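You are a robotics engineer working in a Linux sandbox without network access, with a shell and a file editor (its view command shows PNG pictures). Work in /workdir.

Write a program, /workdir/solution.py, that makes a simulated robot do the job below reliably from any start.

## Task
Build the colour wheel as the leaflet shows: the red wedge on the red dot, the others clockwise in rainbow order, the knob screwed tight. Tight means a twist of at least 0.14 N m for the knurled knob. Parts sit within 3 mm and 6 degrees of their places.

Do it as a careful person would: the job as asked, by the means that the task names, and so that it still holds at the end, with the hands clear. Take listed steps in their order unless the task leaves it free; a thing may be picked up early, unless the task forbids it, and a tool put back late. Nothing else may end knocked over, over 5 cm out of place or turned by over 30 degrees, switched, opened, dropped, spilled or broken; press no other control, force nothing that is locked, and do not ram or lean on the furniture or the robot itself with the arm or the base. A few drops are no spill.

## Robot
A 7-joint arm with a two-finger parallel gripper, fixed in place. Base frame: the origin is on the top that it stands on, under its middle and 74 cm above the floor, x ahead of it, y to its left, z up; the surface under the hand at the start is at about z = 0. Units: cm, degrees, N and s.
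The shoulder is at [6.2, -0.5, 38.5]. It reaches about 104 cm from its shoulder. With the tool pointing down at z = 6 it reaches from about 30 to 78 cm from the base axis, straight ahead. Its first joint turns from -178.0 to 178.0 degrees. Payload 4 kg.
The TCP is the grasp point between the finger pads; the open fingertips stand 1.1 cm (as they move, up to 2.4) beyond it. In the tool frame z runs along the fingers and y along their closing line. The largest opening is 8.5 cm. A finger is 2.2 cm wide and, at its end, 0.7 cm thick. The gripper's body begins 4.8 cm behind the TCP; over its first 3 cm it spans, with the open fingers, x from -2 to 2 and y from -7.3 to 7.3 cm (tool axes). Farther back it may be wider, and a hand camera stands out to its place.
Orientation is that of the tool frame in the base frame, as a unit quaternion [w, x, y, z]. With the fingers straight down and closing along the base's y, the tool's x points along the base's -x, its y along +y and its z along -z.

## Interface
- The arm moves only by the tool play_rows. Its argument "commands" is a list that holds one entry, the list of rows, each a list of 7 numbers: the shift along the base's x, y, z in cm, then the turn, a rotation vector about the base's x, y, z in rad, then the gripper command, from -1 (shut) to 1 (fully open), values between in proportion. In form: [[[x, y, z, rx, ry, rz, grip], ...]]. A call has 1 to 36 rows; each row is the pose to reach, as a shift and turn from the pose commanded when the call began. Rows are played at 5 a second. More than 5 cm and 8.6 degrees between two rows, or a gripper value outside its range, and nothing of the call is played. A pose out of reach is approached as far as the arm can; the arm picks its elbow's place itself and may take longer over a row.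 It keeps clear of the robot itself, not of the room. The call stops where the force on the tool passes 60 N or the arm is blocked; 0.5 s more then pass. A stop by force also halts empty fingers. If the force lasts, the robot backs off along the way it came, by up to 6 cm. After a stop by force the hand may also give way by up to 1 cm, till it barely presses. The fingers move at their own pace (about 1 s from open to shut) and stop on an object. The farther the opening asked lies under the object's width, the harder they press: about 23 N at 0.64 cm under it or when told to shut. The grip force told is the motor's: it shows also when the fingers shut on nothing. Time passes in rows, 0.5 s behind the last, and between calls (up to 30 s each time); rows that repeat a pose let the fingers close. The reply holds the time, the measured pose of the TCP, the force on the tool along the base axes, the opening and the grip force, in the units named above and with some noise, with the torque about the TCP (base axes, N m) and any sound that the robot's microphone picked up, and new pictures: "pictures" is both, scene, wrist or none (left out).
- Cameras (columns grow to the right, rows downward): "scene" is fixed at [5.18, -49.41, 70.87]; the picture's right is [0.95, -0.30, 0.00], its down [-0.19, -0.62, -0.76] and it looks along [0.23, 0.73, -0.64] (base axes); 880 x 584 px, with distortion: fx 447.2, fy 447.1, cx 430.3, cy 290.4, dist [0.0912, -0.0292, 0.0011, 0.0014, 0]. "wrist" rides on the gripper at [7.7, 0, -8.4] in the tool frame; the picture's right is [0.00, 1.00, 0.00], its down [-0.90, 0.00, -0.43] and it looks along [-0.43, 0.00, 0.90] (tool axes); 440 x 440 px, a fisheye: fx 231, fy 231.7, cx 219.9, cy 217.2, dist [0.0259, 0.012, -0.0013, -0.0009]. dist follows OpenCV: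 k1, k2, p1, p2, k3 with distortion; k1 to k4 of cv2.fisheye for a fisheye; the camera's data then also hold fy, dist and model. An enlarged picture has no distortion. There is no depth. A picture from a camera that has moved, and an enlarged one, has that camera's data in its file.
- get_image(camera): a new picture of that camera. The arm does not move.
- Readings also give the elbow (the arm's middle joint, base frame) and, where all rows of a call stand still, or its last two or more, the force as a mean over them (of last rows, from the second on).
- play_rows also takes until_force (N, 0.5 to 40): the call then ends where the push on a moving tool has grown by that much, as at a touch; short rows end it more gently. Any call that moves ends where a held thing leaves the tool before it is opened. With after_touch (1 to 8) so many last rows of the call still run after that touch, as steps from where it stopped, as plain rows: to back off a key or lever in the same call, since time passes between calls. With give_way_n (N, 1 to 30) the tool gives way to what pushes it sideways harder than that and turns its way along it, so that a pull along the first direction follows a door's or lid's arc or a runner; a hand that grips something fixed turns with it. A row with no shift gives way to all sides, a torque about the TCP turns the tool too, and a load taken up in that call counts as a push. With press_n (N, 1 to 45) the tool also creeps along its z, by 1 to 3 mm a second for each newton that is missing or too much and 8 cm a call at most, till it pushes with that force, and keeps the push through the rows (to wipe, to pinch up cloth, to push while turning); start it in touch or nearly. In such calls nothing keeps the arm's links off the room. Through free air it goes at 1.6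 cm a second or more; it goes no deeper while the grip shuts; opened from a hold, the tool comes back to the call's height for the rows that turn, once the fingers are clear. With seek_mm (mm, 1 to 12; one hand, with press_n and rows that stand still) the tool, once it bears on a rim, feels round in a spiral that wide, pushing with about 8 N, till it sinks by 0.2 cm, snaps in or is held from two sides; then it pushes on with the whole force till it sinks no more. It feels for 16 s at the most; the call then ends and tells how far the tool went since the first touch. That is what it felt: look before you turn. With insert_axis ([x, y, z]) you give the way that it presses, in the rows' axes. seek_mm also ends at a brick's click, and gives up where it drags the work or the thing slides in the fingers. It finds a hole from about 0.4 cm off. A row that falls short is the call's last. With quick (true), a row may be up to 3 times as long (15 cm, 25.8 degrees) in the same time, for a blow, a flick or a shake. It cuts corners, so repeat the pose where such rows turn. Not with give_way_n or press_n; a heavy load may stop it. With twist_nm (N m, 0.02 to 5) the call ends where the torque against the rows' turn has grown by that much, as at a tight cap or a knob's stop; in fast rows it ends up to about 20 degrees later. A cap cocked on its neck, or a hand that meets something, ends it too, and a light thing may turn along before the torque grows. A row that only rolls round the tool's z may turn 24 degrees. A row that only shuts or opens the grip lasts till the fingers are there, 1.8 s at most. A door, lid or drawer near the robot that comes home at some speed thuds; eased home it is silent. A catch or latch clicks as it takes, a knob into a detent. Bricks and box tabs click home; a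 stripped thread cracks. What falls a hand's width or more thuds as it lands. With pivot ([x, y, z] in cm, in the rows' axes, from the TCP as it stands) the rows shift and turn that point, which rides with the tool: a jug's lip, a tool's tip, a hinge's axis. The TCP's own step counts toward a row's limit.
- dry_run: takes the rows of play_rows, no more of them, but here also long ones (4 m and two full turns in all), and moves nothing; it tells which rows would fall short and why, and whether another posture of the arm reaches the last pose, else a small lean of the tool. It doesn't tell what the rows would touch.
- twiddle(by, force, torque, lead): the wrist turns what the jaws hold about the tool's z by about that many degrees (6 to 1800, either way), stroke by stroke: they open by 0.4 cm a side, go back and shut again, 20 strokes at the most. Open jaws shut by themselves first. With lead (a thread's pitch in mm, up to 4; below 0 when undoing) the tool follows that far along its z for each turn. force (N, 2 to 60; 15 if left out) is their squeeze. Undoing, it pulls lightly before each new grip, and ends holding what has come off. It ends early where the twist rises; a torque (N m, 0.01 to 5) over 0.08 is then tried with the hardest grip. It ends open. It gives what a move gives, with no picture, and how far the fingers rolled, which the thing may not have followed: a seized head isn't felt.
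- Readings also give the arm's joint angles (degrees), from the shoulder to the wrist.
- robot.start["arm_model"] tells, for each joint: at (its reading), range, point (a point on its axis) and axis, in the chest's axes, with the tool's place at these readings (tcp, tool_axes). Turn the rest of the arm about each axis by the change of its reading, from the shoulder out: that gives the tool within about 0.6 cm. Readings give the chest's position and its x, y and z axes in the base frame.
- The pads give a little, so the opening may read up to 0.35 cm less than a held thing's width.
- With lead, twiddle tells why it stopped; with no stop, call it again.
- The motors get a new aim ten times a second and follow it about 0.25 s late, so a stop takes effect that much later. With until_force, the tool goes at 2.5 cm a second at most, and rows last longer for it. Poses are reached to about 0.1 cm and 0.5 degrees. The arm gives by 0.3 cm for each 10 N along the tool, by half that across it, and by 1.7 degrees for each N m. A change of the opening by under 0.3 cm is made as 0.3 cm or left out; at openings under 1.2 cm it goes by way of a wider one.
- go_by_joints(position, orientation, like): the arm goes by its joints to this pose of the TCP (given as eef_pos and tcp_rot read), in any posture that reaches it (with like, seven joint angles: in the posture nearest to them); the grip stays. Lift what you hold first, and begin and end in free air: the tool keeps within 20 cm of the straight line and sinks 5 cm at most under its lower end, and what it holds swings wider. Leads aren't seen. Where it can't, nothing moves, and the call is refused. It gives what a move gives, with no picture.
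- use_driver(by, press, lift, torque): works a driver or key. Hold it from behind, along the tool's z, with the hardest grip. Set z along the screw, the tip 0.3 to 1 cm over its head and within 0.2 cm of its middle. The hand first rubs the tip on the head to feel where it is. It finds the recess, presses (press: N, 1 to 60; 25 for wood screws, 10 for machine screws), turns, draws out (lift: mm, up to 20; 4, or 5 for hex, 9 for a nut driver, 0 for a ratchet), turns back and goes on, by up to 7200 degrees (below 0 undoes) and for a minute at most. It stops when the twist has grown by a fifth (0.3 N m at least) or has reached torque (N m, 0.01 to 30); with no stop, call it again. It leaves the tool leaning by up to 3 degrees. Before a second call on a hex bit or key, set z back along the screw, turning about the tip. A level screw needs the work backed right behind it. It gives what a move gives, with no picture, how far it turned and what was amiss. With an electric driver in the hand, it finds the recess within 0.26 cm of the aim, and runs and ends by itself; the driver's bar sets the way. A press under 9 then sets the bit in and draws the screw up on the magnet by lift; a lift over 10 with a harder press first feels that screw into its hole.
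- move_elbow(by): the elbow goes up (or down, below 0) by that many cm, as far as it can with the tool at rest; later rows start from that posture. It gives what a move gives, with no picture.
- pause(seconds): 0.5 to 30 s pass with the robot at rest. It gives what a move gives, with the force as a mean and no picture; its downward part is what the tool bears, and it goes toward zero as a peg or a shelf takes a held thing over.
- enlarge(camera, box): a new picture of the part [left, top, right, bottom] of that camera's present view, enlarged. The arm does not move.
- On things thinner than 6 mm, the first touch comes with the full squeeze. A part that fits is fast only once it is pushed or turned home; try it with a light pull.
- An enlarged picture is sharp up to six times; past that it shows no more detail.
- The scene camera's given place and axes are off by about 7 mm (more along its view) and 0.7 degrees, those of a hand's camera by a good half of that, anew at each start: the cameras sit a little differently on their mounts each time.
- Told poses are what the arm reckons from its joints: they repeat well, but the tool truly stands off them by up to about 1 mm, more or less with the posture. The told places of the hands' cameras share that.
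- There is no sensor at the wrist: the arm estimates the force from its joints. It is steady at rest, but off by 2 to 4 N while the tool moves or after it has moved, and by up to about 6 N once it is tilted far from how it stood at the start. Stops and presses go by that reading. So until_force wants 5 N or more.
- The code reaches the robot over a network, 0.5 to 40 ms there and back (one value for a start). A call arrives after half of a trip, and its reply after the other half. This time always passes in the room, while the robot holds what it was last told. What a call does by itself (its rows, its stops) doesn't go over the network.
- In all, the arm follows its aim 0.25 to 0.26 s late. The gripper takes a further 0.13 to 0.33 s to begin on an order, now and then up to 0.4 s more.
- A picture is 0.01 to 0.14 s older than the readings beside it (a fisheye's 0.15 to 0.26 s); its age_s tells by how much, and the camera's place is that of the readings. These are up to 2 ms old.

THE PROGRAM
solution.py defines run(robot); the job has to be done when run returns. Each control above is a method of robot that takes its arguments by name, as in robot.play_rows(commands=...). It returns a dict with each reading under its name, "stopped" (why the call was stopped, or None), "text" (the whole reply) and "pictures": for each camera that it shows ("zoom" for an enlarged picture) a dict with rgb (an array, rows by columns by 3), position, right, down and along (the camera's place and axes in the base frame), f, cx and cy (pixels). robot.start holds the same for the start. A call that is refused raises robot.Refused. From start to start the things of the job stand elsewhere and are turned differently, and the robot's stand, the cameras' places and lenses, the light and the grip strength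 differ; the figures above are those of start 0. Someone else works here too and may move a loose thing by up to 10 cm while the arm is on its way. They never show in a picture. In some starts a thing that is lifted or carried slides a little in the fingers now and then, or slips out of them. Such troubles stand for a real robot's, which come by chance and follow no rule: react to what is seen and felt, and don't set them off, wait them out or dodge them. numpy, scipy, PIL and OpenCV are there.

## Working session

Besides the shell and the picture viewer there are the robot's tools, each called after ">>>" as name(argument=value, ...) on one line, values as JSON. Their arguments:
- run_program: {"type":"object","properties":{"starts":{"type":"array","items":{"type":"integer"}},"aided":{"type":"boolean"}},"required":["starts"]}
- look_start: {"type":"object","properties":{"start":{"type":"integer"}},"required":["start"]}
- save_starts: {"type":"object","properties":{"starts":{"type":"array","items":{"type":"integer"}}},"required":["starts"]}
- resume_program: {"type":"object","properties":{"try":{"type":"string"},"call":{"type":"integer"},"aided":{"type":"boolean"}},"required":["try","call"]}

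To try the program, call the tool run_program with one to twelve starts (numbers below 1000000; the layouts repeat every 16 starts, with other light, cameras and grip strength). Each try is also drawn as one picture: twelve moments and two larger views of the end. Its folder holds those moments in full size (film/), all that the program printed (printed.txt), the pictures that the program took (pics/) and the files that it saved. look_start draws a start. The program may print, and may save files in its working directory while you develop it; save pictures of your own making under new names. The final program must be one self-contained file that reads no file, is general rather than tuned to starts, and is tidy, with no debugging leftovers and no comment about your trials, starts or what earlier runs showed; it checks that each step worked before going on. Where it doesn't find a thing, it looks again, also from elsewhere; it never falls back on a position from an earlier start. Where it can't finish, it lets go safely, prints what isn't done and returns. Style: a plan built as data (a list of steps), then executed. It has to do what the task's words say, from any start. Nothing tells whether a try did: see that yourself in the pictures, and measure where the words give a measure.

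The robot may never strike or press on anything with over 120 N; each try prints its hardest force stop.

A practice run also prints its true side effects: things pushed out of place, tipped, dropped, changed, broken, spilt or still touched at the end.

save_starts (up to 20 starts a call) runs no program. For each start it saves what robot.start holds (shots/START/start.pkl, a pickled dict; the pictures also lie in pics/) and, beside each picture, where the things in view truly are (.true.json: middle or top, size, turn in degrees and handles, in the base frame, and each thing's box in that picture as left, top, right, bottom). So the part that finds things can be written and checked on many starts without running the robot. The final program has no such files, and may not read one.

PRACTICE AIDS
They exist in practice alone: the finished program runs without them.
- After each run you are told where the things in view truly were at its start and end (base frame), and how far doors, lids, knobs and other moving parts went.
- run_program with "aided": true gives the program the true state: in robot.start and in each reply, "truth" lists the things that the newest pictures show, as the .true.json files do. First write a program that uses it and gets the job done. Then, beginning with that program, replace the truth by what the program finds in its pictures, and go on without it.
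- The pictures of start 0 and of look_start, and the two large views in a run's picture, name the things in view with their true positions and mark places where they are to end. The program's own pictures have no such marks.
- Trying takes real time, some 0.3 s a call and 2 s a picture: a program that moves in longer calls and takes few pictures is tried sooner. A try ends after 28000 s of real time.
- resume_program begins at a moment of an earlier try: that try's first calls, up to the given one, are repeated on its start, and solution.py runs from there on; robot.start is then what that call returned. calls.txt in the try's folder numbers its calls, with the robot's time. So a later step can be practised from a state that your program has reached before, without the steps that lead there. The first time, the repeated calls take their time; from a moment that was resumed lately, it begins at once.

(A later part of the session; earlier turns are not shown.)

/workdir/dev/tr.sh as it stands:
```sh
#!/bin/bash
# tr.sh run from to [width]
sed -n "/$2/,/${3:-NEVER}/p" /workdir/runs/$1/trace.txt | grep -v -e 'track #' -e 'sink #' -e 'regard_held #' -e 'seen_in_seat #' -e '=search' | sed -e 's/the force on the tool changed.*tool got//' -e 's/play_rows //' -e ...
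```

>>> run_program(starts=[100,102,105,106,108,111,103,110,97,98], aided=true)

```text
start 100: the program ran to its end; ended at 1147 s after 483 calls; force stops 0; side effects: none; picture: runs/021_start100/film.png
truly, at the start (base frame, cm): spindle stand middle [45.7, 14.2, 4.6], turned 36.0 degrees; brass bush middle [75.4, 39.5, 1.3], turned 107.0 degrees; pocket wheel middle [74.0, 21.0, 2.5], turned -118.0 degrees; red wedge middle [33.8, -17.8, 2.2], turned -127.0 degrees; orange wedge middle [40.5, 0.4, 2.2], turned 65.0 degrees; yellow wedge middle [44.1, -17.0, 2.2], turned -15.0 degrees; green wedge middle [32.3, 8.1, 1.6], turned 178.0 degrees; teal wedge middle [47.0, -6.1, 2.2], turned 116.0 degrees; blue wedge middle [27.4, -11.4, 2.2], turned -144.0 degrees; purple wedge middle [38.0, -9.4, 2.2], turned 35.0 degrees; knurled knob middle [59.3, 34.3, 1.2], turned -22.0 degrees; wedge board middle [35.9, -9.3, 0.6], turned -135.0 degrees; colour wheel leaflet middle [73.4, -9.4, 13.3], turned -135.0 degrees
truly, at the end (base frame, cm): spindle stand middle [45.7, 14.2, 4.6], turned 30.0 degrees; pocket wheel middle [45.8, 14.2, 6.8], turned -130.0 degrees; red wedge middle [49.8, 11.0, 6.9], turned -130.0 degrees; orange wedge middle [45.7, 9.1, 6.9], turned 179.0 degrees; yellow wedge middle [41.7, 11.1, 6.9], turned 127.0 degrees; green wedge middle [40.8, 15.5, 6.9], turned 77.0 degrees; teal wedge middle [43.6, 19.0, 6.9], turned 25.0 degrees; blue wedge middle [48.1, 18.9, 6.9], turned -26.0 degrees; purple wedge middle [50.8, 15.4, 6.9], turned -78.0 degrees; knurled knob middle [45.7, 14.2, 9.2], turned -93.0 degrees; wedge board middle [35.9, -9.3, 0.6], turned -135.0 degrees; wheel board middle [71.2, 26.1, 0.6],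 turned -135.0 degrees; colour wheel leaflet middle [73.4, -9.4, 13.3], turned -135.0 degrees
Could not put the purple wedge in its pocket yet: the part slipped from the fingers
Could not put the purple wedge in its pocket yet: the part slipped from the fingers
Could not screw the knob tight yet: turning the knob was stopped: the grip shut on nothing
The colour wheel is built and its knob is tight.

start 102: the program ran to its end; ended at 1144 s after 459 calls; force stops 0; side effects: none; picture: runs/021_start102/film.png
truly, at the start (base frame, cm): spindle stand middle [50.0, 12.4, 4.6], turned 56.0 degrees; brass bush middle [66.3, 38.5, 2.5], turned -21.0 degrees; pocket wheel middle [75.0, 28.6, 2.5], turned 57.0 degrees; red wedge middle [33.8, -17.8, 2.2], turned -127.0 degrees; orange wedge middle [39.8, -0.2, 2.2], turned 152.0 degrees; yellow wedge middle [44.8, -16.3, 2.2], turned -101.0 degrees; green wedge middle [31.9, 2.1, 2.2], turned 41.0 degrees; teal wedge middle [47.3, -7.2, 2.2], turned -58.0 degrees; blue wedge middle [27.4, -11.4, 2.2], turned -144.0 degrees; purple wedge middle [36.5, -7.8, 2.2], turned 114.0 degrees; knurled knob middle [57.8, 28.9, 2.2], turned 18.0 degrees; colour wheel leaflet middle [73.2, -9.2, 13.3], turned -135.0 degrees; wedge board middle [35.9, -9.3, 0.6], turned -135.0 degrees; wheel board middle [71.6, 26.6, 0.6], turned -134.0 degrees
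truly, at the end (base frame, cm): spindle stand middle [50.0, 12.4, 4.6], turned 53.0 degrees; pocket wheel middle [50.0, 12.5, 6.8], turned 88.0 degrees; red wedge middle [44.9, 12.6, 6.9], turned 88.0 degrees; orange wedge middle [47.0, 16.6, 6.9], turned 37.0 degrees; yellow wedge middle [51.3, 17.5, 6.9], turned -15.0 degrees; green wedge middle [54.7, 14.5, 6.9], turned -66.0 degrees; teal wedge middle [54.6, 10.1, 6.9], turned -118.0 degrees; blue wedge middle [51.0, 7.5, 6.9], turned -169.0 degrees; purple wedge middle [46.7, 8.6, 6.9], turned 139.0 degrees; knurled knob middle [50.0, 12.4, 9.2], turned -16.0 degrees; wheel board middle [71.6, 26.6, 0.6], turned -134.0 degrees; wedge board middle [35.9, -9.3, 0.6], turned -135.0 degrees; colour wheel leaflet middle [73.2, -9.2, 13.3], turned -135.0 degrees
Could not put the orange wedge in its pocket yet: the fingers met something at the orange
Could not put the yellow wedge in its pocket yet: the yellow sits too badly in the fingers to be fitted
The colour wheel is built and its knob is tight.

start 105: the program ran to its end; ended at 1061 s after 437 calls; force stops 0; side effects: none; picture: runs/021_start105/film.png
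truly, at the start (base frame, cm): spindle stand middle [43.4, -25.8, 4.6], turned 96.0 degrees; brass bush middle [77.4, -15.3, 1.3], turned 171.0 degrees; pocket wheel middle [73.8, -37.6, 2.5], turned -88.0 degrees; red wedge middle [13.3, -39.1, 2.2], turned 8.0 degrees; orange wedge middle [27.9, -25.9, 2.2], turned -4.0 degrees; yellow wedge middle [25.2, -44.1, 2.2], turned 19.0 degrees; green wedge middle [24.9, -19.5, 2.2], turned -176.0 degrees; teal wedge middle [26.3, -36.4, 2.2], turned -170.0 degrees; blue wedge middle [11.3, -27.4, 2.2], turned 171.0 degrees; purple wedge middle [18.8, -31.9, 2.2], turned -177.0 degrees; knurled knob middle [67.8, -21.3, 2.2], turned 2.0 degrees; wedge board middle [18.8, -32.0, 0.6], turned -180.0 degrees; colour wheel leaflet middle [44.8, -58.5, 13.3], turned -180.0 degrees
truly, at the end (base frame, cm): spindle stand middle [43.4, -25.8, 4.6], turned 94.0 degrees; pocket wheel middle [43.5, -25.8, 6.8], turned -122.0 degrees; red wedge middle [47.9, -28.5, 6.9], turned -122.0 degrees; orange wedge middle [44.1, -30.9, 6.9], turned -173.0 degrees; yellow wedge middle [39.9, -29.4, 6.9], turned 136.0 degrees; green wedge middle [38.3, -25.3, 6.9], turned 84.0 degrees; teal wedge middle [40.7, -21.5, 6.9], turned 33.0 degrees; blue wedge middle [45.1, -20.9, 6.9], turned -18.0 degrees; purple wedge middle [48.2, -24.1, 6.9], turned -70.0 degrees; knurled knob middle [43.4, -25.8, 9.2], turned 33.0 degrees; wedge board middle [18.8, -32.0, 0.6], turned -180.0 degrees; wheel board middle [70.1, -32.6, 0.6], turned -180.0 degrees; colour wheel leaflet middle [44.8, -58.5, 13.3], turned -180.0 degrees
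Could not put the purple wedge in its pocket yet: the fingers closed badly at the purple
The colour wheel is built and its knob is tight.

start 106: the program ran to its end; ended at 1148 s after 503 calls; force stops 0; side effects: none; picture: runs/021_start106/film.png
truly, at the start (base frame, cm): spindle stand middle [39.4, -25.8, 4.6], turned 151.0 degrees; brass bush middle [64.0, -15.5, 1.3], turned 6.0 degrees; pocket wheel middle [66.8, -35.7, 2.5], turned 75.0 degrees; red wedge middle [6.3, -36.4, 2.2], turned -172.0 degrees; orange wedge middle [24.9, -27.8, 2.2], turned -18.0 degrees; yellow wedge middle [13.8, -40.7, 2.2], turned -176.0 degrees; green wedge middle [13.8, -23.1, 2.2], turned 175.0 degrees; teal wedge middle [21.7, -39.5, 2.2], turned -24.0 degrees; blue wedge middle [6.3, -27.4, 2.2], turned 171.0 degrees; purple wedge middle [13.8, -31.9, 2.2], turned -177.0 degrees; knurled knob middle [62.6, -21.4, 2.2], turned -135.0 degrees; wheel board middle [63.8, -31.9, 0.6], turned -180.0 degrees; colour wheel leaflet middle [39.8, -58.5, 13.3], turned -180.0 degrees
truly, at the end (base frame, cm): spindle stand middle [39.4, -25.8, 4.6], turned 151.0 degrees; pocket wheel middle [39.4, -25.8, 6.8], turned 120.0 degrees; red wedge middle [34.9, -28.4, 6.9], turned 119.0 degrees; orange wedge middle [34.7, -23.9, 6.9], turned 68.0 degrees; yellow wedge middle [37.8, -20.9, 6.9], turned 17.0 degrees; green wedge middle [42.3, -21.5, 6.9], turned -34.0 degrees; teal wedge middle [44.5, -25.4, 6.9], turned -86.0 degrees; blue wedge middle [43.0, -29.6, 6.9], turned -137.0 degrees; purple wedge middle [38.6, -30.9, 6.9], turned 171.0 degrees; knurled knob middle [39.4, -25.8, 9.2], turned -128.0 degrees; wheel board middle [63.8, -31.9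, 0.6], turned -180.0 degrees; wedge board middle [13.8, -32.0, 0.6], turned -180.0 degrees; colour wheel leaflet middle [39.8, -58.5, 13.3], turned -180.0 degrees
Could not put the green wedge in its pocket yet: the fingers closed badly at the green
Could not put the green wedge in its pocket yet: go_by_joints was refused: it found no way there; nothing moved
Could not put the green wedge in its pocket yet: go_by_joints was refused: it found no way there; nothing moved
Could not put the green wedge in its pocket yet: go_by_joints was refused: it found no way there; nothing moved
Could not put the green wedge in its pocket yet: go_by_joints was refused: it found no way there; nothing moved
Could not put the green wedge in its pocket yet: go_by_joints was refused: it found no way there; nothing moved
Could not put the green wedge in its pocket yet: go_by_joints was refused: it found no way there; nothing moved
The colour wheel is built and its knob is tight.

start 108: the program ran to its end; ended at 1111 s after 451 calls; force stops 0; side effects: none; picture: runs/021_start108/film.png
truly, at the start (base frame, cm): spindle stand middle [54.2, 10.5, 4.6], turned -110.0 degrees; brass bush middle [64.4, 39.8, 1.3], turned 32.0 degrees; pocket wheel middle [72.7, 19.4, 2.5], turned -35.0 degrees; red wedge middle [33.8, -17.8, 2.2], turned -127.0 degrees; orange wedge middle [39.4, 2.1, 2.2], turned 47.0 degrees; yellow wedge middle [42.8, -22.7, 1.8], turned 144.0 degrees; green wedge middle [29.7, -3.1, 2.2], turned -140.0 degrees; teal wedge middle [44.4, -7.2, 2.2], turned -125.0 degrees; blue wedge middle [27.4, -11.4, 2.2], turned -144.0 degrees; purple wedge middle [35.9, -9.3, 2.2], turned -132.0 degrees; knurled knob middle [57.2, 29.2, 2.2], turned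 94.0 degrees
truly, at the end (base frame, cm): spindle stand middle [54.2, 10.5, 4.6], turned -110.0 degrees; pocket wheel middle [54.2, 10.5, 6.8], turned -59.0 degrees; red wedge middle [58.7, 13.1, 6.9], turned -59.0 degrees; orange wedge middle [59.1, 8.6, 6.9], turned -111.0 degrees; yellow wedge middle [55.8, 5.5, 6.9], turned -162.0 degrees; green wedge middle [51.4, 6.2, 6.9], turned 146.0 degrees; teal wedge middle [49.1, 9.9, 6.9], turned 95.0 degrees; blue wedge middle [50.7, 14.2, 6.9], turned 44.0 degrees; purple wedge middle [54.9, 15.6, 6.9], turned -8.0 degrees; knurled knob middle [54.2, 10.5, 9.2], turned 74.0 degrees; colour wheel leaflet middle [72.2, -10.1, 13.3], turned -135.0 degrees; wheel board middle [71.2, 26.1, 0.6], turned -135.0 degrees; wedge board middle [35.9, -9.3, 0.6], turned -135.0 degrees
Could not put the red wedge in its pocket yet: the fingers closed badly at the red
The colour wheel is built and its knob is tight.

start 111: the program ran to its end; ended at 1111 s after 461 calls; force stops 0; side effects: none; picture: runs/021_start111/film.png
truly, at the start (base frame, cm): spindle stand middle [53.6, 10.2, 4.6], turned 44.0 degrees; brass bush middle [74.6, 42.2, 1.3], turned 35.0 degrees; pocket wheel middle [74.0, 23.3, 2.5], turned -85.0 degrees; red wedge middle [33.8, -17.8, 2.2], turned -127.0 degrees; orange wedge middle [38.0, -0.8, 2.2], turned -141.0 degrees; yellow wedge middle [48.3, -9.7, 2.2], turned 87.0 degrees; green wedge middle [29.7, -3.1, 2.2], turned -140.0 degrees; teal wedge middle [38.3, -23.7, 2.2], turned -101.0 degrees; blue wedge middle [27.4, -11.4, 2.2], turned -144.0 degrees; purple wedge middle [35.9, -9.3, 2.2], turned -132.0 degrees; knurled knob middle [61.0, 31.9, 2.2],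 turned -40.0 degrees; wheel board middle [71.2, 26.1, 0.6], turned -135.0 degrees
truly, at the end (base frame, cm): spindle stand middle [53.6, 10.2, 4.6], turned 44.0 degrees; pocket wheel middle [53.6, 10.2, 6.8], turned -92.0 degrees; red wedge middle [58.8, 10.0, 6.9], turned -92.0 degrees; orange wedge middle [56.6, 6.1, 6.9], turned -144.0 degrees; yellow wedge middle [52.3, 5.2, 6.9], turned 165.0 degrees; green wedge middle [48.9, 8.2, 6.9], turned 114.0 degrees; teal wedge middle [49.1, 12.6, 6.9], turned 63.0 degrees; blue wedge middle [52.6, 15.2, 6.9], turned 12.0 degrees; purple wedge middle [56.9, 14.1, 6.9], turned -41.0 degrees; knurled knob middle [53.6, 10.2, 9.2], turned -72.0 degrees; colour wheel leaflet middle [73.0, -9.7, 13.3], turned -135.0 degrees; wheel board middle [71.2, 26.1, 0.6], turned -135.0 degrees; wedge board middle [35.9, -9.3, 0.6], turned -135.0 degrees
Could not put the orange wedge in its pocket yet: the fingers met something at the orange
Could not put the teal wedge in its pocket yet: the part slipped from the fingers
The colour wheel is built and its knob is tight.

start 103: the program ran to its end; ended at 1259 s after 534 calls; force stops 0; side effects: none; picture: runs/021_start103/film.png
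truly, at the start (base frame, cm): spindle stand middle [33.1, 45.5, 4.6], turned -10.0 degrees; brass bush middle [13.8, 69.5, 1.3], turned 139.0 degrees; pocket wheel middle [35.9, 68.8, 2.5], turned -40.0 degrees; red wedge middle [36.5, 11.3, 2.2], turned -82.0 degrees; orange wedge middle [28.1, 29.8, 2.2], turned -32.0 degrees; yellow wedge middle [44.3, 9.0, 2.2], turned -23.0 degrees; green wedge middle [23.2, 18.8, 2.2], turned -95.0 degrees; teal wedge middle [39.3, 27.5, 2.2], turned -136.0 degrees; blue wedge middle [27.5, 11.3, 2.2], turned -99.0 degrees; purple wedge middle [32.0, 18.8, 2.2], turned -87.0 degrees; knurled knob middle [20.0, 62.7, 2.2], turned -146.0 degrees; colour wheel leaflet middle [58.5, 44.8, 13.3], turned -90.0 degrees; wedge board middle [32.0, 18.8, 0.6], turned -90.0 degrees; wheel board middle [31.9, 68.8, 0.6], turned -90.0 degrees
truly, at the end (base frame, cm): spindle stand middle [33.1, 45.5, 4.6], turned -13.0 degrees; pocket wheel middle [33.1, 45.5, 6.8], turned -38.0 degrees; red wedge middle [36.3, 49.6, 6.9], turned -39.0 degrees; orange wedge middle [38.2, 45.5, 6.9], turned -90.0 degrees; yellow wedge middle [36.4, 41.6, 6.9], turned -141.0 degrees; green wedge middle [32.0, 40.5, 6.9], turned 167.0 degrees; teal wedge middle [28.6, 43.3, 6.9], turned 116.0 degrees; blue wedge middle [28.5, 47.7, 6.9], turned 64.0 degrees; purple wedge middle [32.0, 50.5, 6.9], turned 14.0 degrees; knurled knob middle [33.1, 45.5, 9.2], turned -179.0 degrees; colour wheel leaflet middle [58.5, 44.8, 13.3], turned -90.0 degrees; wheel board middle [31.9, 68.8, 0.6], turned -90.0 degrees; wedge board middle [32.0, 18.8, 0.6], turned -90.0 degrees
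Could not put the yellow wedge in its pocket yet: the part slipped from the fingers
Could not put the teal wedge in its pocket yet: the part slipped from the fingers
Could not put the blue wedge in its pocket yet: the fingers closed badly at the blue
Could not put the blue wedge in its pocket yet: the part slipped from the fingers
Could not screw the knob tight yet: turning the knob was stopped: the grip shut on nothing
The colour wheel is built and its knob is tight.

start 110: the program ran to its end; ended at 1113 s after 451 calls; force stops 0; side effects: none; picture: runs/021_start110/film.png
truly, at the start (base frame, cm): spindle stand middle [34.0, 45.2, 4.6], turned -160.0 degrees; brass bush middle [17.6, 79.4, 1.3], turned 120.0 degrees; pocket wheel middle [31.5, 73.1, 2.5], turned -175.0 degrees; red wedge middle [36.5, 11.3, 2.2], turned -82.0 degrees; orange wedge middle [29.6, 29.5, 2.2], turned -179.0 degrees; yellow wedge middle [43.3, 20.9, 2.2], turned 74.0 degrees; green wedge middle [21.6, 23.1, 2.2], turned 167.0 degrees; teal wedge middle [36.5, 26.3, 2.2], turned -80.0 degrees; blue wedge middle [27.5, 11.3, 2.2], turned -99.0 degrees; purple wedge middle [31.9, 18.8, 2.2], turned -87.0 degrees; knurled knob middle [19.5, 64.4, 2.2], turned 65.0 degrees; colour wheel leaflet middle [57.9, 43.9, 13.3], turned -90.0 degrees; wheel board middle [31.9, 68.8, 0.6], turned -90.0 degrees; wedge board middle [32.0, 18.8, 0.6], turned -90.0 degrees
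truly, at the end (base frame, cm): spindle stand middle [33.7, 45.0, 4.6], turned -168.0 degrees; pocket wheel middle [33.7, 45.0, 6.8], turned 140.0 degrees; red wedge middle [30.4, 41.1, 6.9], turned 140.0 degrees; orange wedge middle [28.6, 45.1, 6.9], turned 89.0 degrees; yellow wedge middle [30.7, 49.1, 6.9], turned 37.0 degrees; green wedge middle [35.0, 50.0, 6.9], turned -15.0 degrees; teal wedge middle [38.4, 47.2, 6.9], turned -66.0 degrees; blue wedge middle [38.3, 42.6, 6.9], turned -117.0 degrees; purple wedge middle [34.8, 40.0, 6.9], turned -169.0 degrees; knurled knob middle [33.7, 45.0, 9.2], turned 55.0 degrees; colour wheel leaflet middle [57.9, 43.9, 13.3], turned -90.0 degrees; wheel board middle [31.9, 68.8, 0.6], turned -90.0 degrees; wedge board middle [32.0, 18.8, 0.6], turned -90.0 degrees
Could not put the red wedge in its pocket yet: the part slipped from the fingers
The colour wheel is built and its knob is tight.

start 97: the program ran to its end; ended at 987 s after 413 calls; force stops 0; side effects: none; picture: runs/021_start97/film.png
truly, at the start (base frame, cm): spindle stand middle [37.2, 35.7, 4.6], turned -134.0 degrees; brass bush middle [-2.8, 23.0, 1.3], turned 22.0 degrees; pocket wheel middle [11.2, 35.9, 2.5], turned 50.0 degrees; red wedge middle [68.7, 36.4, 2.2], turned 8.0 degrees; orange wedge middle [51.9, 29.7, 2.2], turned -34.0 degrees; yellow wedge middle [57.0, 43.2, 2.2], turned -53.0 degrees; green wedge middle [57.9, 20.0, 2.2], turned 178.0 degrees; teal wedge middle [69.8, 43.3, 2.2], turned -4.0 degrees; blue wedge middle [68.7, 27.4, 2.2], turned -9.0 degrees; purple wedge middle [61.2, 31.9, 2.2], turned 3.0 degrees; knurled knob middle [15.2, 23.1, 2.2], turned 0.0 degrees; wheel board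 middle [11.2, 31.9, 0.6], turned 0.0 degrees; colour wheel leaflet middle [35.2, 58.5, 13.3], turned 0.0 degrees
truly, at the end (base frame, cm): spindle stand middle [37.2, 35.7, 4.6], turned -134.0 degrees; pocket wheel middle [37.2, 35.7, 6.8], turned 28.0 degrees; red wedge middle [34.9, 40.3, 6.9], turned 28.0 degrees; orange wedge middle [39.3, 40.4, 6.9], turned -24.0 degrees; yellow wedge middle [42.2, 37.0, 6.9], turned -74.0 degrees; green wedge middle [41.4, 32.7, 6.9], turned -127.0 degrees; teal wedge middle [37.4, 30.6, 6.9], turned -178.0 degrees; blue wedge middle [33.3, 32.4, 6.9], turned 131.0 degrees; purple wedge middle [32.1, 36.7, 6.9], turned 79.0 degrees; knurled knob middle [37.2, 35.7, 9.2], turned -60.0 degrees; colour wheel leaflet middle [35.2, 58.5, 13.3], turned 0.0 degrees; wedge board middle [61.2, 32.0, 0.6], turned 0.0 degrees; wheel board middle [11.2, 31.9, 0.6], turned 0.0 degrees
The colour wheel is built and its knob is tight.

start 98: the program ran to its end; ended at 1177 s after 478 calls; force stops 0; side effects: none; picture: runs/021_start98/film.png
truly, at the start (base frame, cm): spindle stand middle [32.6, -36.9, 4.6], turned -80.0 degrees; brass bush middle [16.8, -6.3, 1.3], turned 0.0 degrees; pocket wheel middle [38.9, -15.5, 2.5], turned 95.0 degrees; red wedge middle [36.4, -68.7, 2.2], turned -82.0 degrees; orange wedge middle [27.2, -49.2, 2.1], turned -32.0 degrees; yellow wedge middle [46.2, -70.6, 1.8], turned -121.0 degrees; green wedge middle [18.0, -50.4, 1.9], turned 41.0 degrees; teal wedge middle [41.9, -49.0, 2.0], turned 30.0 degrees; blue wedge middle [27.4, -68.7, 2.2], turned -99.0 degrees; purple wedge middle [27.9, -59.3, 2.2], turned -20.0 degrees; knurled knob middle [26.4, -11.9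, 2.2], turned 137.0 degrees; wedge board middle [32.0, -61.2, 0.6], turned -90.0 degrees
truly, at the end (base frame, cm): spindle stand middle [32.6, -36.9, 4.6], turned -80.0 degrees; pocket wheel middle [32.6, -36.9, 6.8], turned 30.0 degrees; red wedge middle [30.1, -32.5, 6.9], turned 30.0 degrees; orange wedge middle [34.6, -32.2, 6.9], turned -21.0 degrees; yellow wedge middle [37.6, -35.4, 6.9], turned -72.0 degrees; green wedge middle [37.0, -39.8, 6.9], turned -123.0 degrees; teal wedge middle [33.1, -42.1, 6.9], turned -176.0 degrees; blue wedge middle [28.9, -40.5, 6.9], turned 133.0 degrees; purple wedge middle [27.6, -36.2, 6.9], turned 81.0 degrees; knurled knob middle [32.6, -36.9, 9.2], turned 82.0 degrees; colour wheel leaflet middle [58.5, -35.2, 13.3], turned -90.0 degrees; wedge board middle [32.0, -61.2, 0.6], turned -90.0 degrees; wheel board middle [31.9, -11.2, 0.6], turned -90.0 degrees
Could not put the teal wedge in its pocket yet: the teal sits too badly in the fingers to be fitted
The colour wheel is built and its knob is tight.
```

```bash
cd /workdir/dev; for s in 100 103 110 102; do echo == $s; ./tr.sh 021_start$s 'STEP screw' NEVER 230 | grep -v "0.12} ->  |" | sed "s/'lead': 1.25, //; s/the twist at the wrist rose to the torque asked for/ROSE/; s/ q \[.*\]//; s/'by': 90, //" | cut -c1-160; done; ./tr.sh 021_start106 'STEP put the green' 'STEP put the teal' 160 | grep -v -e overlook -e '=identify [rotbp]' -e wheel -e seen_in -e '=track' -e recover| head -40
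```

```text
== 100
   794  STEP screw the knob tight #398
   796  =track [45.85 14.22  5.57] t0.2 y-34.2 err[0.05 0.02 0.07] T0 dy-0.2 
   997  #442 twiddle {'force': 15, 'torque': 0.12} -> the grip shut on nothing | p [45.83 14.05 12.87] F [1.2, -1.1, 0.3] w 0.0  {'fingers rolled': 1.0}
   999  recover #443 
   999  STEP screw the knob tight #443
   999  examine #443 wheel [45.85 14.22  5.57]
  1007   =identify wheel v[93, 94] m0.61 [45.87 14.19  5.52] t0.1 y-34.2 err[ 0.07 -0.01  0.02] T0 dy-0.2 
  1007   =track [45.87 14.19  5.52] t0.0 y-34.2 err[ 0.07 -0.01  0.02] T0 dy-0.2 
  1007  =seen_in_seat True err[ 0.07 -0.01  0.37] T0 dy0.0 
  1013  =track [45.86 14.17  5.55] t0.0 y-34.2 err[ 0.06 -0.03  0.05] T0 dy-0.2 
  1125  #476 twiddle {'force': 15, 'torque': 0.12} -> ROSE | p [45.71 14.14 11.58] F [-1.8, -1.0, 0.0] w 4.67  {'fingers
  1140  #478 twiddle {'force': 40, 'torque': 0.22} -> ROSE | p [45.74 14.23 11.6 ] F [-0.8, -2.5, -0.5] w 4.73  {'finger
  1143  =seen_in_seat True err[ 0.16 -0.03  0.7 ] T0 dy0.0 
  1143  STEP take the hand away #481
  1147  real 1023 cpu 156
== 103
   926  STEP screw the knob tight #450
   929  =track [33.21 45.56  5.43] t0.6 y54.7 err[ 0.12  0.06 -0.07] T0 dy0.7 
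  1193  #508 twiddle {'force': 15, 'torque': 0.12} -> the grip shut on nothing | p [33.2  45.49 12.62] F [-0.9, 0.9, 0.6] w 0.0  {'fingers rolled': 0.0}
  1195  recover #509 
  1196  STEP screw the knob tight #510
  1196  examine #510 wheel [33.21 45.56  5.43]
  1203   =identify wheel v[105, 106] m0.59 [33.2  45.6   5.35] t0.4 y54.5 err[ 0.11  0.09 -0.15] T0 dy0.5 
  1203   =track [33.2  45.6   5.35] t0.4 y54.5 err[ 0.11  0.1  -0.15] T0 dy0.5 
  1203  =seen_in_seat True err[0.13 0.09 0.5 ] T0 dy0.0 
  1211  =track [33.25 45.53  5.44] t0.4 y54.6 err[ 0.16  0.03 -0.06] T0 dy0.6 
  1236  #527 twiddle {'force': 15, 'torque': 0.12} -> ROSE | p [33.16 45.54 11.25] F [-0.7, 1.3, 1.7] w 4.72  {'fingers 
  1253  #529 twiddle {'force': 40, 'torque': 0.22} -> ROSE | p [33.16 45.5  11.22] F [-1.0, 2.1, 0.0] w 4.72  {'fingers rolled'
  1256  =seen_in_seat True err[0.17 0.01 0.59] T0 dy0.0 
  1256  STEP take the hand away #532
  1259  real 1114 cpu 188
== 110
   810  STEP screw the knob tight #386
   813  =track [33.78 44.97  5.51] t0.3 y-122.7 err[ 0.09 -0.04  0.01] T0 dy0.3 
  1090  #444 twiddle {'force': 15, 'torque': 0.12} -> ROSE | p [33.75 44.89 11.48] F [0.6, 0.2, 1.2] w 4.68  {'fingers r
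  1107  #446 twiddle {'force': 40, 'torque': 0.22} -> ROSE | p [33.79 44.96 11.5 ] F [-0.9, 0.2, 0.8] w 4.68  {'fingers 
  1110  =seen_in_seat True err[ 0.09 -0.05  0.66] T0 dy0.0 
  1110  STEP take the hand away #449
  1113  real 1018 cpu 163
== 102
   834  STEP screw the knob tight #394
   841  =track [50.05 12.46  5.44] t0.4 y-179.9 err[ 0.04 -0.04 -0.06] T0 dy0.1 
  1121  #452 twiddle {'force': 15, 'torque': 0.12} -> ROSE | p [49.97 12.39 11.33] F [0.5, -2.4, 1.1] w 4.67  {'fingers 
  1137  #454 twiddle {'force': 40, 'torque': 0.22} -> ROSE | p [50.06 12.44 11.39] F [1.9, -3.5, -0.1] w 4.72  {'fingers
  1140  =seen_in_seat True err[0.02 0.06 0.59] T0 dy0.0 
  1140  STEP take the hand away #457
  1144  real 1064 cpu 171
   384  STEP put the green wedge in its pocket #185
   384  examine #185 green [ 13.79 -23.1    2.2 ]
   394   =identify green v[44, 45] m0.59 [ 13.83 -23.08   2.35] t0.2 y-95.1 err[0.03 0.02 0.15] T0 dy-0.1 
   394  =choose_grasp green goals1 z7.1 c1.4+2.5 w4.3 o6.1 pitch14 roll0 tilt14 q[-56.  29.   0. 136.  25.  26.  27.] 
   394  pick #189 green
   422   !! the fingers closed badly at the green
   422  STEP put the green wedge in its pocket #201
   438   !! go_by_joints was refused: it found no way there; nothing moved
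   438  STEP put the green wedge in its pocket #213
   456   !! go_by_joints was refused: it found no way there; nothing moved
   456  STEP put the green wedge in its pocket #225
   472   !! go_by_joints was refused: it found no way there; nothing moved
   472  STEP put the green wedge in its pocket #236
   490   !! go_by_joints was refused: it found no way there; nothing moved
   490  STEP put the green wedge in its pocket #248
   505   !! go_by_joints was refused: it found no way there; nothing moved
   505  STEP put the green wedge in its pocket #259
   523   !! go_by_joints was refused: it found no way there; nothing moved
   523  STEP put the green wedge in its pocket #271
   537  =identify green v[67, 68] m0.57 [ 19.91 -23.28   2.53] t0.7 y-89.6 err[0.01 0.12 0.33] T0 dy0.4 
   537  examine #279 green [ 19.91 -23.28   2.53]
   553   =identify green v[69, 70] m0.62 [ 19.86 -23.27   2.34] t0.3 y-89.6 err[-0.04  0.13  0.14] T0 dy0.4 
   553  =choose_grasp green goals1 z7.1 c1.4+1.5 w4.3 o6.1 pitch14 roll0 tilt14 q[-47.  31.   0. 130.  20.  31.  28.] 
   553  pick #283 green
   580  =pick w4.29 
   584   =refine steady m0.74 d[-0.03 -0.05 -0.05] r[-0.2   0.23 -0.04] 
   584  =regard_held [ 42.28 -21.49  12.89] t2.3 y55.7 err[-0.12  0.01  0.09] T3 dy-0.3 (3s)
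   601   #306 {uf6} -> stopped in row 6:  | p [ 41.69 -21.08   9.05] F [1.1, -0.7, 0.0] w 4.29 q [-11.  44.  25. 130.  62. -17. 110.]  {}
   601  =sink True short[0.08 0.06 0.02] 
   607  STEP put the teal wedge in its pocket #310
```

```bash
cd /workdir/dev; ls; wc -l p[0-9]_*.py; cat p7_hands.py
```

```text
_all.py
a.txt
b.txt
base0.py
cal.pkl
cam.py
data.py
dbg.py
dims.py
e1.py
e2.py
e3.py
e4.py
e5.py
ed.py
exp_collect.py
exp_phys.py
fit.pkl
fit2.pkl
h.py
knobs.pkl
meas.py
mk.sh
mont.py
old
p1_core.py
p2_view.py
p3_parts.py
p4_fit.py
p5_spot.py
p6_scout.py
p7_hands.py
p8_plan.py
room.py
sel.py
t1.py
t10.py
t11.py
t12.py
t13.py
t14.py
t15.py
t16.py
t17.py
t18.py
t19.py
t2.py
t20.py
t21.py
t22.py
t23.py
t24.py
t25.py
t26.py
t27.py
t3.py
t4.py
t5.py
t6.py
t7.py
t8.py
t9.py
tr.sh
x8.npy
  400 p1_core.py
   92 p2_view.py
  155 p3_parts.py
  216 p4_fit.py
  222 p5_spot.py
  180 p6_scout.py
  351 p7_hands.py
  127 p8_plan.py
 1743 total


# ---------------------------------------------------------------- choosing a grasp

# A pinch closes about a frame on the part, at one of the yaws, with the fingertips one of the depths beyond it.
Pinch = namedtuple("Pinch", "frame width yaws rolls depths")
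ALL_ROUND = range(0, 360, 15)
WEDGE_PINCHES = [Pinch(at(), 4.3, (90, -90), (0, 5, -5, 10, -10), (0, -0.25, -0.45)),
                 *[Pinch(at(0.37, -0.56 * side) @ about(Z, side * SECTOR / 2), 5.33, (0, 180), (0, 6, -6), (0.3, 0, -0.3))
                   for side in (1, -1)],
                 Pinch(about(X, 90), 2.0, (0, 180), (0,), (0, -0.6))]
PINCHES = {
    "bush": [Pinch(at(), 2.0, ALL_ROUND, (0,), (0.6, 0.2, -0.2))],
    "wheel": [Pinch(at(z=1.9), 2.1, ALL_ROUND, (0,), (0.45, 0.25, 0.05))],
    "knob": [Pinch(at(z=0.25), 3.2, ALL_ROUND, (0,), (0.7, 0.35, 0))],
    **{colour: WEDGE_PINCHES for colour in COLOURS},
}
PITCHES = (0, *[sign * pitch for pitch in (7, 14, 21, 28, 36, 45, 55, 70, 90) for sign in (1, -1)])
RELEASE = 0.8
REST_TILTS = 0, 40, 90, 180
# The arm shares a roll of the hand among its joints, so the elbow swings along with a stroke (degrees).
STROKE, ELBOW_SWING = 90, 24
SNUG, TIGHT = 0.12, 0.22

# The tool's pose on the part as the fingers close, and once they have squared the part between them.
Grasp = namedtuple("Grasp", "cost part tool hold width opening")
# A straight way down to a tool pose, from a hover pose at cruising height.
Descent = namedtuple("Descent", "cost tool hover joints")


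def load_balls(name, hold):
    """Balls in the tool frame that mark out the part in the hand."""
    points = placed(inverse(hold), np.vstack(SOLIDS[name])[::3])
    return np.c_[points, np.zeros(len(points))]


def descent(bench, obstacles, tool, hand, load, ways, near, least_gap=0.12):
    """The handiest descent along one of the ways, or None."""
    gap = obstacles.gap(hand, tool)
    if gap < least_gap:
        return None
    balls, best = np.vstack([hand, load]), None
    for way in ways:
        length = max(CRUISE - lowest(balls, tool), 2.5) / way[2]
        path = [shifted(tool, rise * way) for rise in np.linspace(length, 0, 9)]
        found = posture(path[::4], obstacles, near)
        if found and bench.airspace().gap(balls, path[0]) > 1:
            least = min(obstacles.gap(hand, step) for step in path)
            cost = found[1] + 4 * max(0, 0.45 - least)
            if least >= least_gap and (best is None or cost < best.cost):
                best = Descent(cost, tool, path[0], found[0])
    return best


def deliveries(bench, name, grasp, goals, near, least_gap=0.12):
    """The descents that bring the held part to one of the goals."""
    obstacles, hand = bench.obstacles([name]), hand_balls(grasp.width + RELEASE)
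    for goal in goals:
        if way := descent(bench, obstacles, goal @ grasp.hold, hand, load_balls(name, grasp.hold), [Z], near, least_gap):
            yield way


def grasps(name, frame):
    """All ways to take the part from above or aslant, with how awkward each is."""
    for part, pinch in product([frame, frame @ about(X, 180)] if name in TINTS else [frame], PINCHES[name]):
        for yaw, pitch, roll in product(pinch.yaws, PITCHES, pinch.rolls):
            square = pinch.frame @ about(Z, yaw) @ DOWN @ about(Y, pitch)
            tilt = angle((part @ square)[:3, 2], -Z)
            if tilt < 60:
                for (shallow, depth), spare in product(enumerate(pinch.depths), (1.8, 1.1)):
                    back = at(z=depth - fingertip(pinch.width))
                    cost = abs(pitch) / 10 + abs(roll) / 3 + max(0, tilt - 25) / 10 + shallow + (spare < 1.5)
                    yield Grasp(cost, part, square @ about(X, roll) @ back, square @ back, pinch.width, pinch.width + spare)


def choose_grasp(bench, name, goals, near, failed):
    """The best grasp that also lets the part be put at one of the goals, with its descent; or None.

    Grasps like those that have failed come last."""
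    obstacles, best, count = bench.obstacles(), None, 0

    def awkward(grasp):
        tool = grasp.part @ grasp.tool
        return grasp.cost + 4 * sum(distance(tool, other) < 1.5 and np.linalg.norm(turn_between(tool, other)) < 0.3
                                    for other in failed)

    for cost, grasp in sorted(((awkward(grasp), grasp) for grasp in grasps(name, bench.parts[name])), key=lambda pair: pair[0]):
        if best is not None and (cost > best[0] - 0.8 or count > 60):
            break
        tool = grasp.part @ grasp.tool
        hand = hand_balls(grasp.opening) + [0, 0, fingertip(grasp.width) - fingertip(grasp.opening), 0]
        ways = unit(Z - tool[2, 1] * tool[:3, 1]), -tool[:3, 2]
        way = descent(bench, obstacles, tool, hand, load_balls(name, grasp.hold), ways, near)
        count += way is not None and best is not None
        if way and (best is None or cost + way.cost < best[0]) and any(deliveries(bench, name, grasp, goals, way.joints)):
            best = cost + way.cost, grasp, way
    return best and best[1:]


def seats(bench, name):
    return [bench.seat(name) @ yaw for yaw in yaws(360 if name in COLOURS else 30)]


def rests(bench, name, tilt, drop=0.0):
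    """Poses in which the part, righted to this tilt at least, is on a free spot or a little above it."""
    frame = bench.parts[name]
    upright = with_axis(pose(frame[:3, :3]), Z)
    attitude = about(unit(np.cross(Z, frame[:3, 2])), min(tilt, angle(frame[:3, 2], Z))) @ upright
    spot = bench.free_spot(name, frame[:3, 3])
    height = drop - placed(attitude, np.vstack(SOLIDS[name]))[:, 2].min()
    return [shifted(yaw @ attitude, spot + height * Z) for yaw in yaws(30)]


# ---------------------------------------------------------------- handling

class Hand:
    """Takes parts, carries them and puts them down."""

    def __init__(self, arm, scout):
        self.arm, self.scout = arm, scout
        self.name = self.grasp = None
        self.failed = []

    @property
    def bench(self):
        return self.scout.bench

    def balls(self):
        hand = hand_balls(self.grasp.width if self.name else self.arm.opening)
        return np.vstack([hand, load_balls(self.name, self.grasp.hold)]) if self.name else hand

    def hover(self, way):
        self.arm.travel(way.hover, way.joints, self.bench.airspace(), self.balls())

    def rise(self):
        """Goes straight up to cruising height."""
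        height = CRUISE - lowest(self.balls(), self.arm.aim)
        if height > 1:
            self.arm.move(shifted(self.arm.aim, height * Z), 0.7)

    def holds(self):
        """Whether a part still is between the fingers. Notes where it is by now, or where it fell."""
        if self.name and self.arm.width < 0.8:
            self.bench.parts[self.name], self.name = at(*self.arm.tool[:2, 3], 1.2), None
        if self.name:
            self.bench.parts[self.name] = self.arm.tool @ inverse(self.grasp.hold)
        return self.name is not None

    def check_hold(self):
        if not self.holds():
            raise Trouble("the part slipped from the fingers")

    def pick(self, name, grasp, way):
        arm, bench = self.arm, self.bench
        self.hover(way)
        arm.grip(grasp.opening)
        bench.parts[name] = grasp.part
        self.scout.track(name, [self.scout.picture_of(name)])
        tool = bench.parts[name] @ grasp.tool
        back = way.hover[:3, 3] - way.tool[:3, 3]
        self.failed.append(tool)
        if not arm.can_slide(tool):
            raise Trouble(f"the {name} is out of reach this way")
        arm.settle(shifted(tool, back))
        touched = (arm.slide(shifted(arm.aim, 2 * unit(back) - back), 0.5, until_force=9)
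                   or arm.slide(shifted(arm.aim, -2 * unit(back)), 0.2, until_force=7))
        if not touched or distance(arm.tool, tool) < 0.25:
            arm.grip(0)
        if arm.opening or abs(arm.width - grasp.width + 0.08) > 0.35:
            arm.grip(grasp.opening)
            arm.move(shifted(tool, back), 0.7)
            raise Trouble(f"the fingers {'met something' if touched else 'closed badly'} at the {name}")
        self.failed.pop()
        missed = inverse(tool) @ arm.tool
        self.name, self.grasp = name, grasp._replace(hold=grasp.hold @ at(missed[0, 3], 0, missed[2, 3]))
        arm.slide(shifted(tool, back), 0.7)
        self.check_hold()

    def regard_held(self):
        """Measures how the part sits in the fingers; it may have slid along them or turned between them."""
        self.check_hold()
        name, arm = self.name, self.arm
        frame, match, _ = between_fingers(name, self.scout.picture_of(name), self.bench.parts[name])
        if match < FAIR_MATCH:
            raise Trouble(f"the {name} can't be made out in the fingers")
        self.grasp = self.grasp._replace(hold=inverse(frame) @ arm.tool)
        self.check_hold()

    def regard_base(self):
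        """Measures the part that is to carry the held one, stepping aside if that one hides it."""
        arm, bench, eyes, name = self.arm, self.bench, self.scout.eyes, self.name
        base, start = SEATS[name].base, arm.aim
        aside = unit(-start[:3, 0] * [1, 1, 0])

        def merit(step):
            tool = shifted(start, step * aside)
            if step and not (posture([start, tool], bench.airspace(), arm.joints)
                             and bench.airspace().gap(self.balls(), tool) > 1):
                return -np.inf
            held = [(tool @ inverse(self.grasp.hold), points) for points in SOLIDS[name]]
            view = View(eyes.lens.picture, tool @ eyes.mounting)
            seen = SHAPES[base].visible(bench.parts[base], view, Obstacles(hand_solids(tool, arm.width) + held))[0]
            return len(seen) - 4 * step

        step = max((0, 6, 9, 12, 15, 18) if name == "wheel" else (0,), key=merit)
        if step:
            arm.slide(shifted(start, step * aside))
            self.check_hold()
        self.scout.track(base, [self.scout.picture_of(base)], CLEAR_MATCH)
        if step:
            arm.slide(start)
            self.regard_held()

    def squared(self, goal):
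        """The tool's pose that puts the held part at the goal, at the yaw that it has now."""
        held = with_axis(self.arm.tool @ inverse(self.grasp.hold), goal[:3, 2])
        return pose(held[:3, :3], goal[:3, 3]) @ self.grasp.hold

    def line_up(self):
        """Brings the held part over its seat and measures both. Gives the tool's pose at the seat."""
        name = self.name
        for _ in range(4):
            ways = deliveries(self.bench, name, self.grasp, seats(self.bench, name), self.arm.joints, -0.05)
            way = min(ways, key=lambda way: way.cost, default=None)
            if way is None:
                break
            self.hover(way)
            self.regard_held()
            self.regard_base()
            seat = self.bench.seat(name)
            tool = seat @ self.grasp.hold if name in COLOURS else self.squared(seat)
            if distance(tool, way.tool) < 0.5 and np.linalg.norm(turn_between(tool, way.tool)) < 0.09:
                return tool
        raise Trouble(f"the {name} sits too badly in the fingers to be fitted")

    def sink(self, tool, entry, feel):
        """Lowers the held part from over its seat. Gives whether it came to rest in it."""
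        arm = self.arm
        height = arm.tool[2, 3] - tool[2, 3]
        arm.settle(shifted(tool, height * Z))
        if arm.lower(height - entry - 0.5, 0.4, force=8):
            return False
        arm.settle(shifted(tool, (entry + 0.5) * Z))
        touched = arm.lower(1.0, 0.1)
        if touched and feel and arm.tool[2, 3] - tool[2, 3] > entry / 2:
            arm.call("play_rows", commands=arm.rows([np.zeros(6)] * 2), press_n=8, seek_mm=4, insert_axis=[0, 0, -1])
        elif not touched:
            touched = arm.lower(entry + 0.1, 0.2)
        return bool(touched) and arm.width > 0.8 and abs(arm.tool[2, 3] - tool[2, 3]) < min(0.4, entry * 0.55)

    def release(self, back=0.0):
        """Opens the fingers, draws them back by that much along their length, and rises."""
        self.check_hold()
        self.name = None
        self.arm.grip(self.grasp.width + RELEASE)
        if back:
            self.arm.slide(self.arm.aim @ at(z=-back), 0.4)
        self.rise()

    def insert(self):
        name = self.name
        for feel in (False, False, True, True):
            if self.sink(self.line_up(), SEATS[name].entry, feel):
                self.release()
                return
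            self.check_hold()
            self.rise()
        raise Trouble(f"the {name} did not go into its seat")

    def set_down(self):
        """Puts the held part on a free spot: upright if the grasp allows, else as near to that as it can."""
        name, arm, bench = self.name, self.arm, self.bench
        self.check_hold()
        for tilt, drop in product(REST_TILTS, (0, 0.5, 1.2)):
            if ways := list(deliveries(bench, name, self.grasp, rests(bench, name, tilt, drop), arm.joints)):
                break
        else:
            raise Trouble(f"the {name} can't be set down")
        way = min(ways, key=lambda way: way.cost)
        self.hover(way)
        self.check_hold()
        if not arm.lower(way.hover[2, 3] - way.tool[2, 3] - 1.5, 0.5, force=8):
            arm.lower(2.2, 0.15)
        self.release(back=2.5)

    def set_down_below(self):
        """Lowers the held part onto whatever is under it."""
        self.arm.lower(lowest(self.balls(), self.arm.tool) + 1, 0.25)
        self.release(back=2.5)

    def clear(self):
        """Gets empty and up to cruising height."""
        for put in (self.set_down, self.set_down, self.set_down_below):
            try:
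                self.holds()
                self.rise()
                if self.holds():
                    put()
                return
            except Trouble as trouble:
                print(f"While clearing the hand: {trouble}")
        self.name = None
        self.arm.grip(WIDEST)

    def reach_for_knob(self):
        """Sets the open fingers round the knob on the spindle, in a posture with room for a stroke."""
        arm, bench, pinch = self.arm, self.bench, PINCHES["knob"][0]
        hold = pinch.frame @ DOWN @ at(z=0.55 - fingertip(pinch.width))
        obstacles, hand = bench.obstacles(["knob"]), hand_balls(pinch.width + 1.8)
        shares, options = np.linspace(0, 1.2, 5), []
        for yaw in yaws(30):
            tool = bench.parts["knob"] @ yaw @ hold
            hover = shifted(tool, (CRUISE + 0.5 - lowest(hand, tool)) * Z)
            path = [hover] + [tool @ about(Z, STROKE * share) for share in shares]
            found = posture(path, obstacles, arm.joints, np.r_[0, ELBOW_SWING * shares])
            if found and min(obstacles.gap(hand, step) for step in path) > 0.2:
                options.append(Descent(found[1], tool, hover, found[0]))
        if not options:
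            raise Trouble("there is no room to turn the knob")
        way = min(options, key=lambda way: way.cost)
        self.hover(way)
        arm.grip(pinch.width + 1.2)
        self.scout.track("wheel", [self.scout.picture_of("wheel")])
        tool = pose(way.tool[:3, :3], (bench.parts["knob"] @ hold)[:3, 3])
        arm.settle(shifted(tool, way.hover[:3, 3] - way.tool[:3, 3]))
        if arm.lower(arm.tool[2, 3] - tool[2, 3], 0.2):
            raise Trouble("the fingers met something at the knob")
        arm.settle(tool)

    def stroke(self, start, **limits):
        """Turns the knob by one stroke from the start's yaw. Gives whether the twist rose to the torque."""
        arm = self.arm
        arm.move(pose(start[:3, :3], [*start[:2, 3], arm.aim[2, 3]]), 2.8)
        stopped = arm.call("twiddle", by=STROKE, lead=THREAD_PITCH_MM, **limits)
        arm.opening = arm.width
        if stopped and "twist" not in stopped:
            raise Trouble(f"turning the knob was stopped: {stopped}")
        return bool(stopped)

    def screw_knob(self):
        self.reach_for_knob()
        start = self.arm.aim
        strokes = int(1.4 * 10 * SCREW_TRAVEL / THREAD_PITCH_MM * 360 / STROKE)
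        try:
            if not any(self.stroke(start, force=15, torque=SNUG) for _ in range(strokes)):
                raise Trouble("the knob does not come home")
            if not any(self.stroke(start, force=40, torque=TIGHT) for _ in range(2)):
                raise Trouble("the knob does not take the twist")
        finally:
            self.arm.grip(PINCHES["knob"][0].width + 2)
        self.rise()
```

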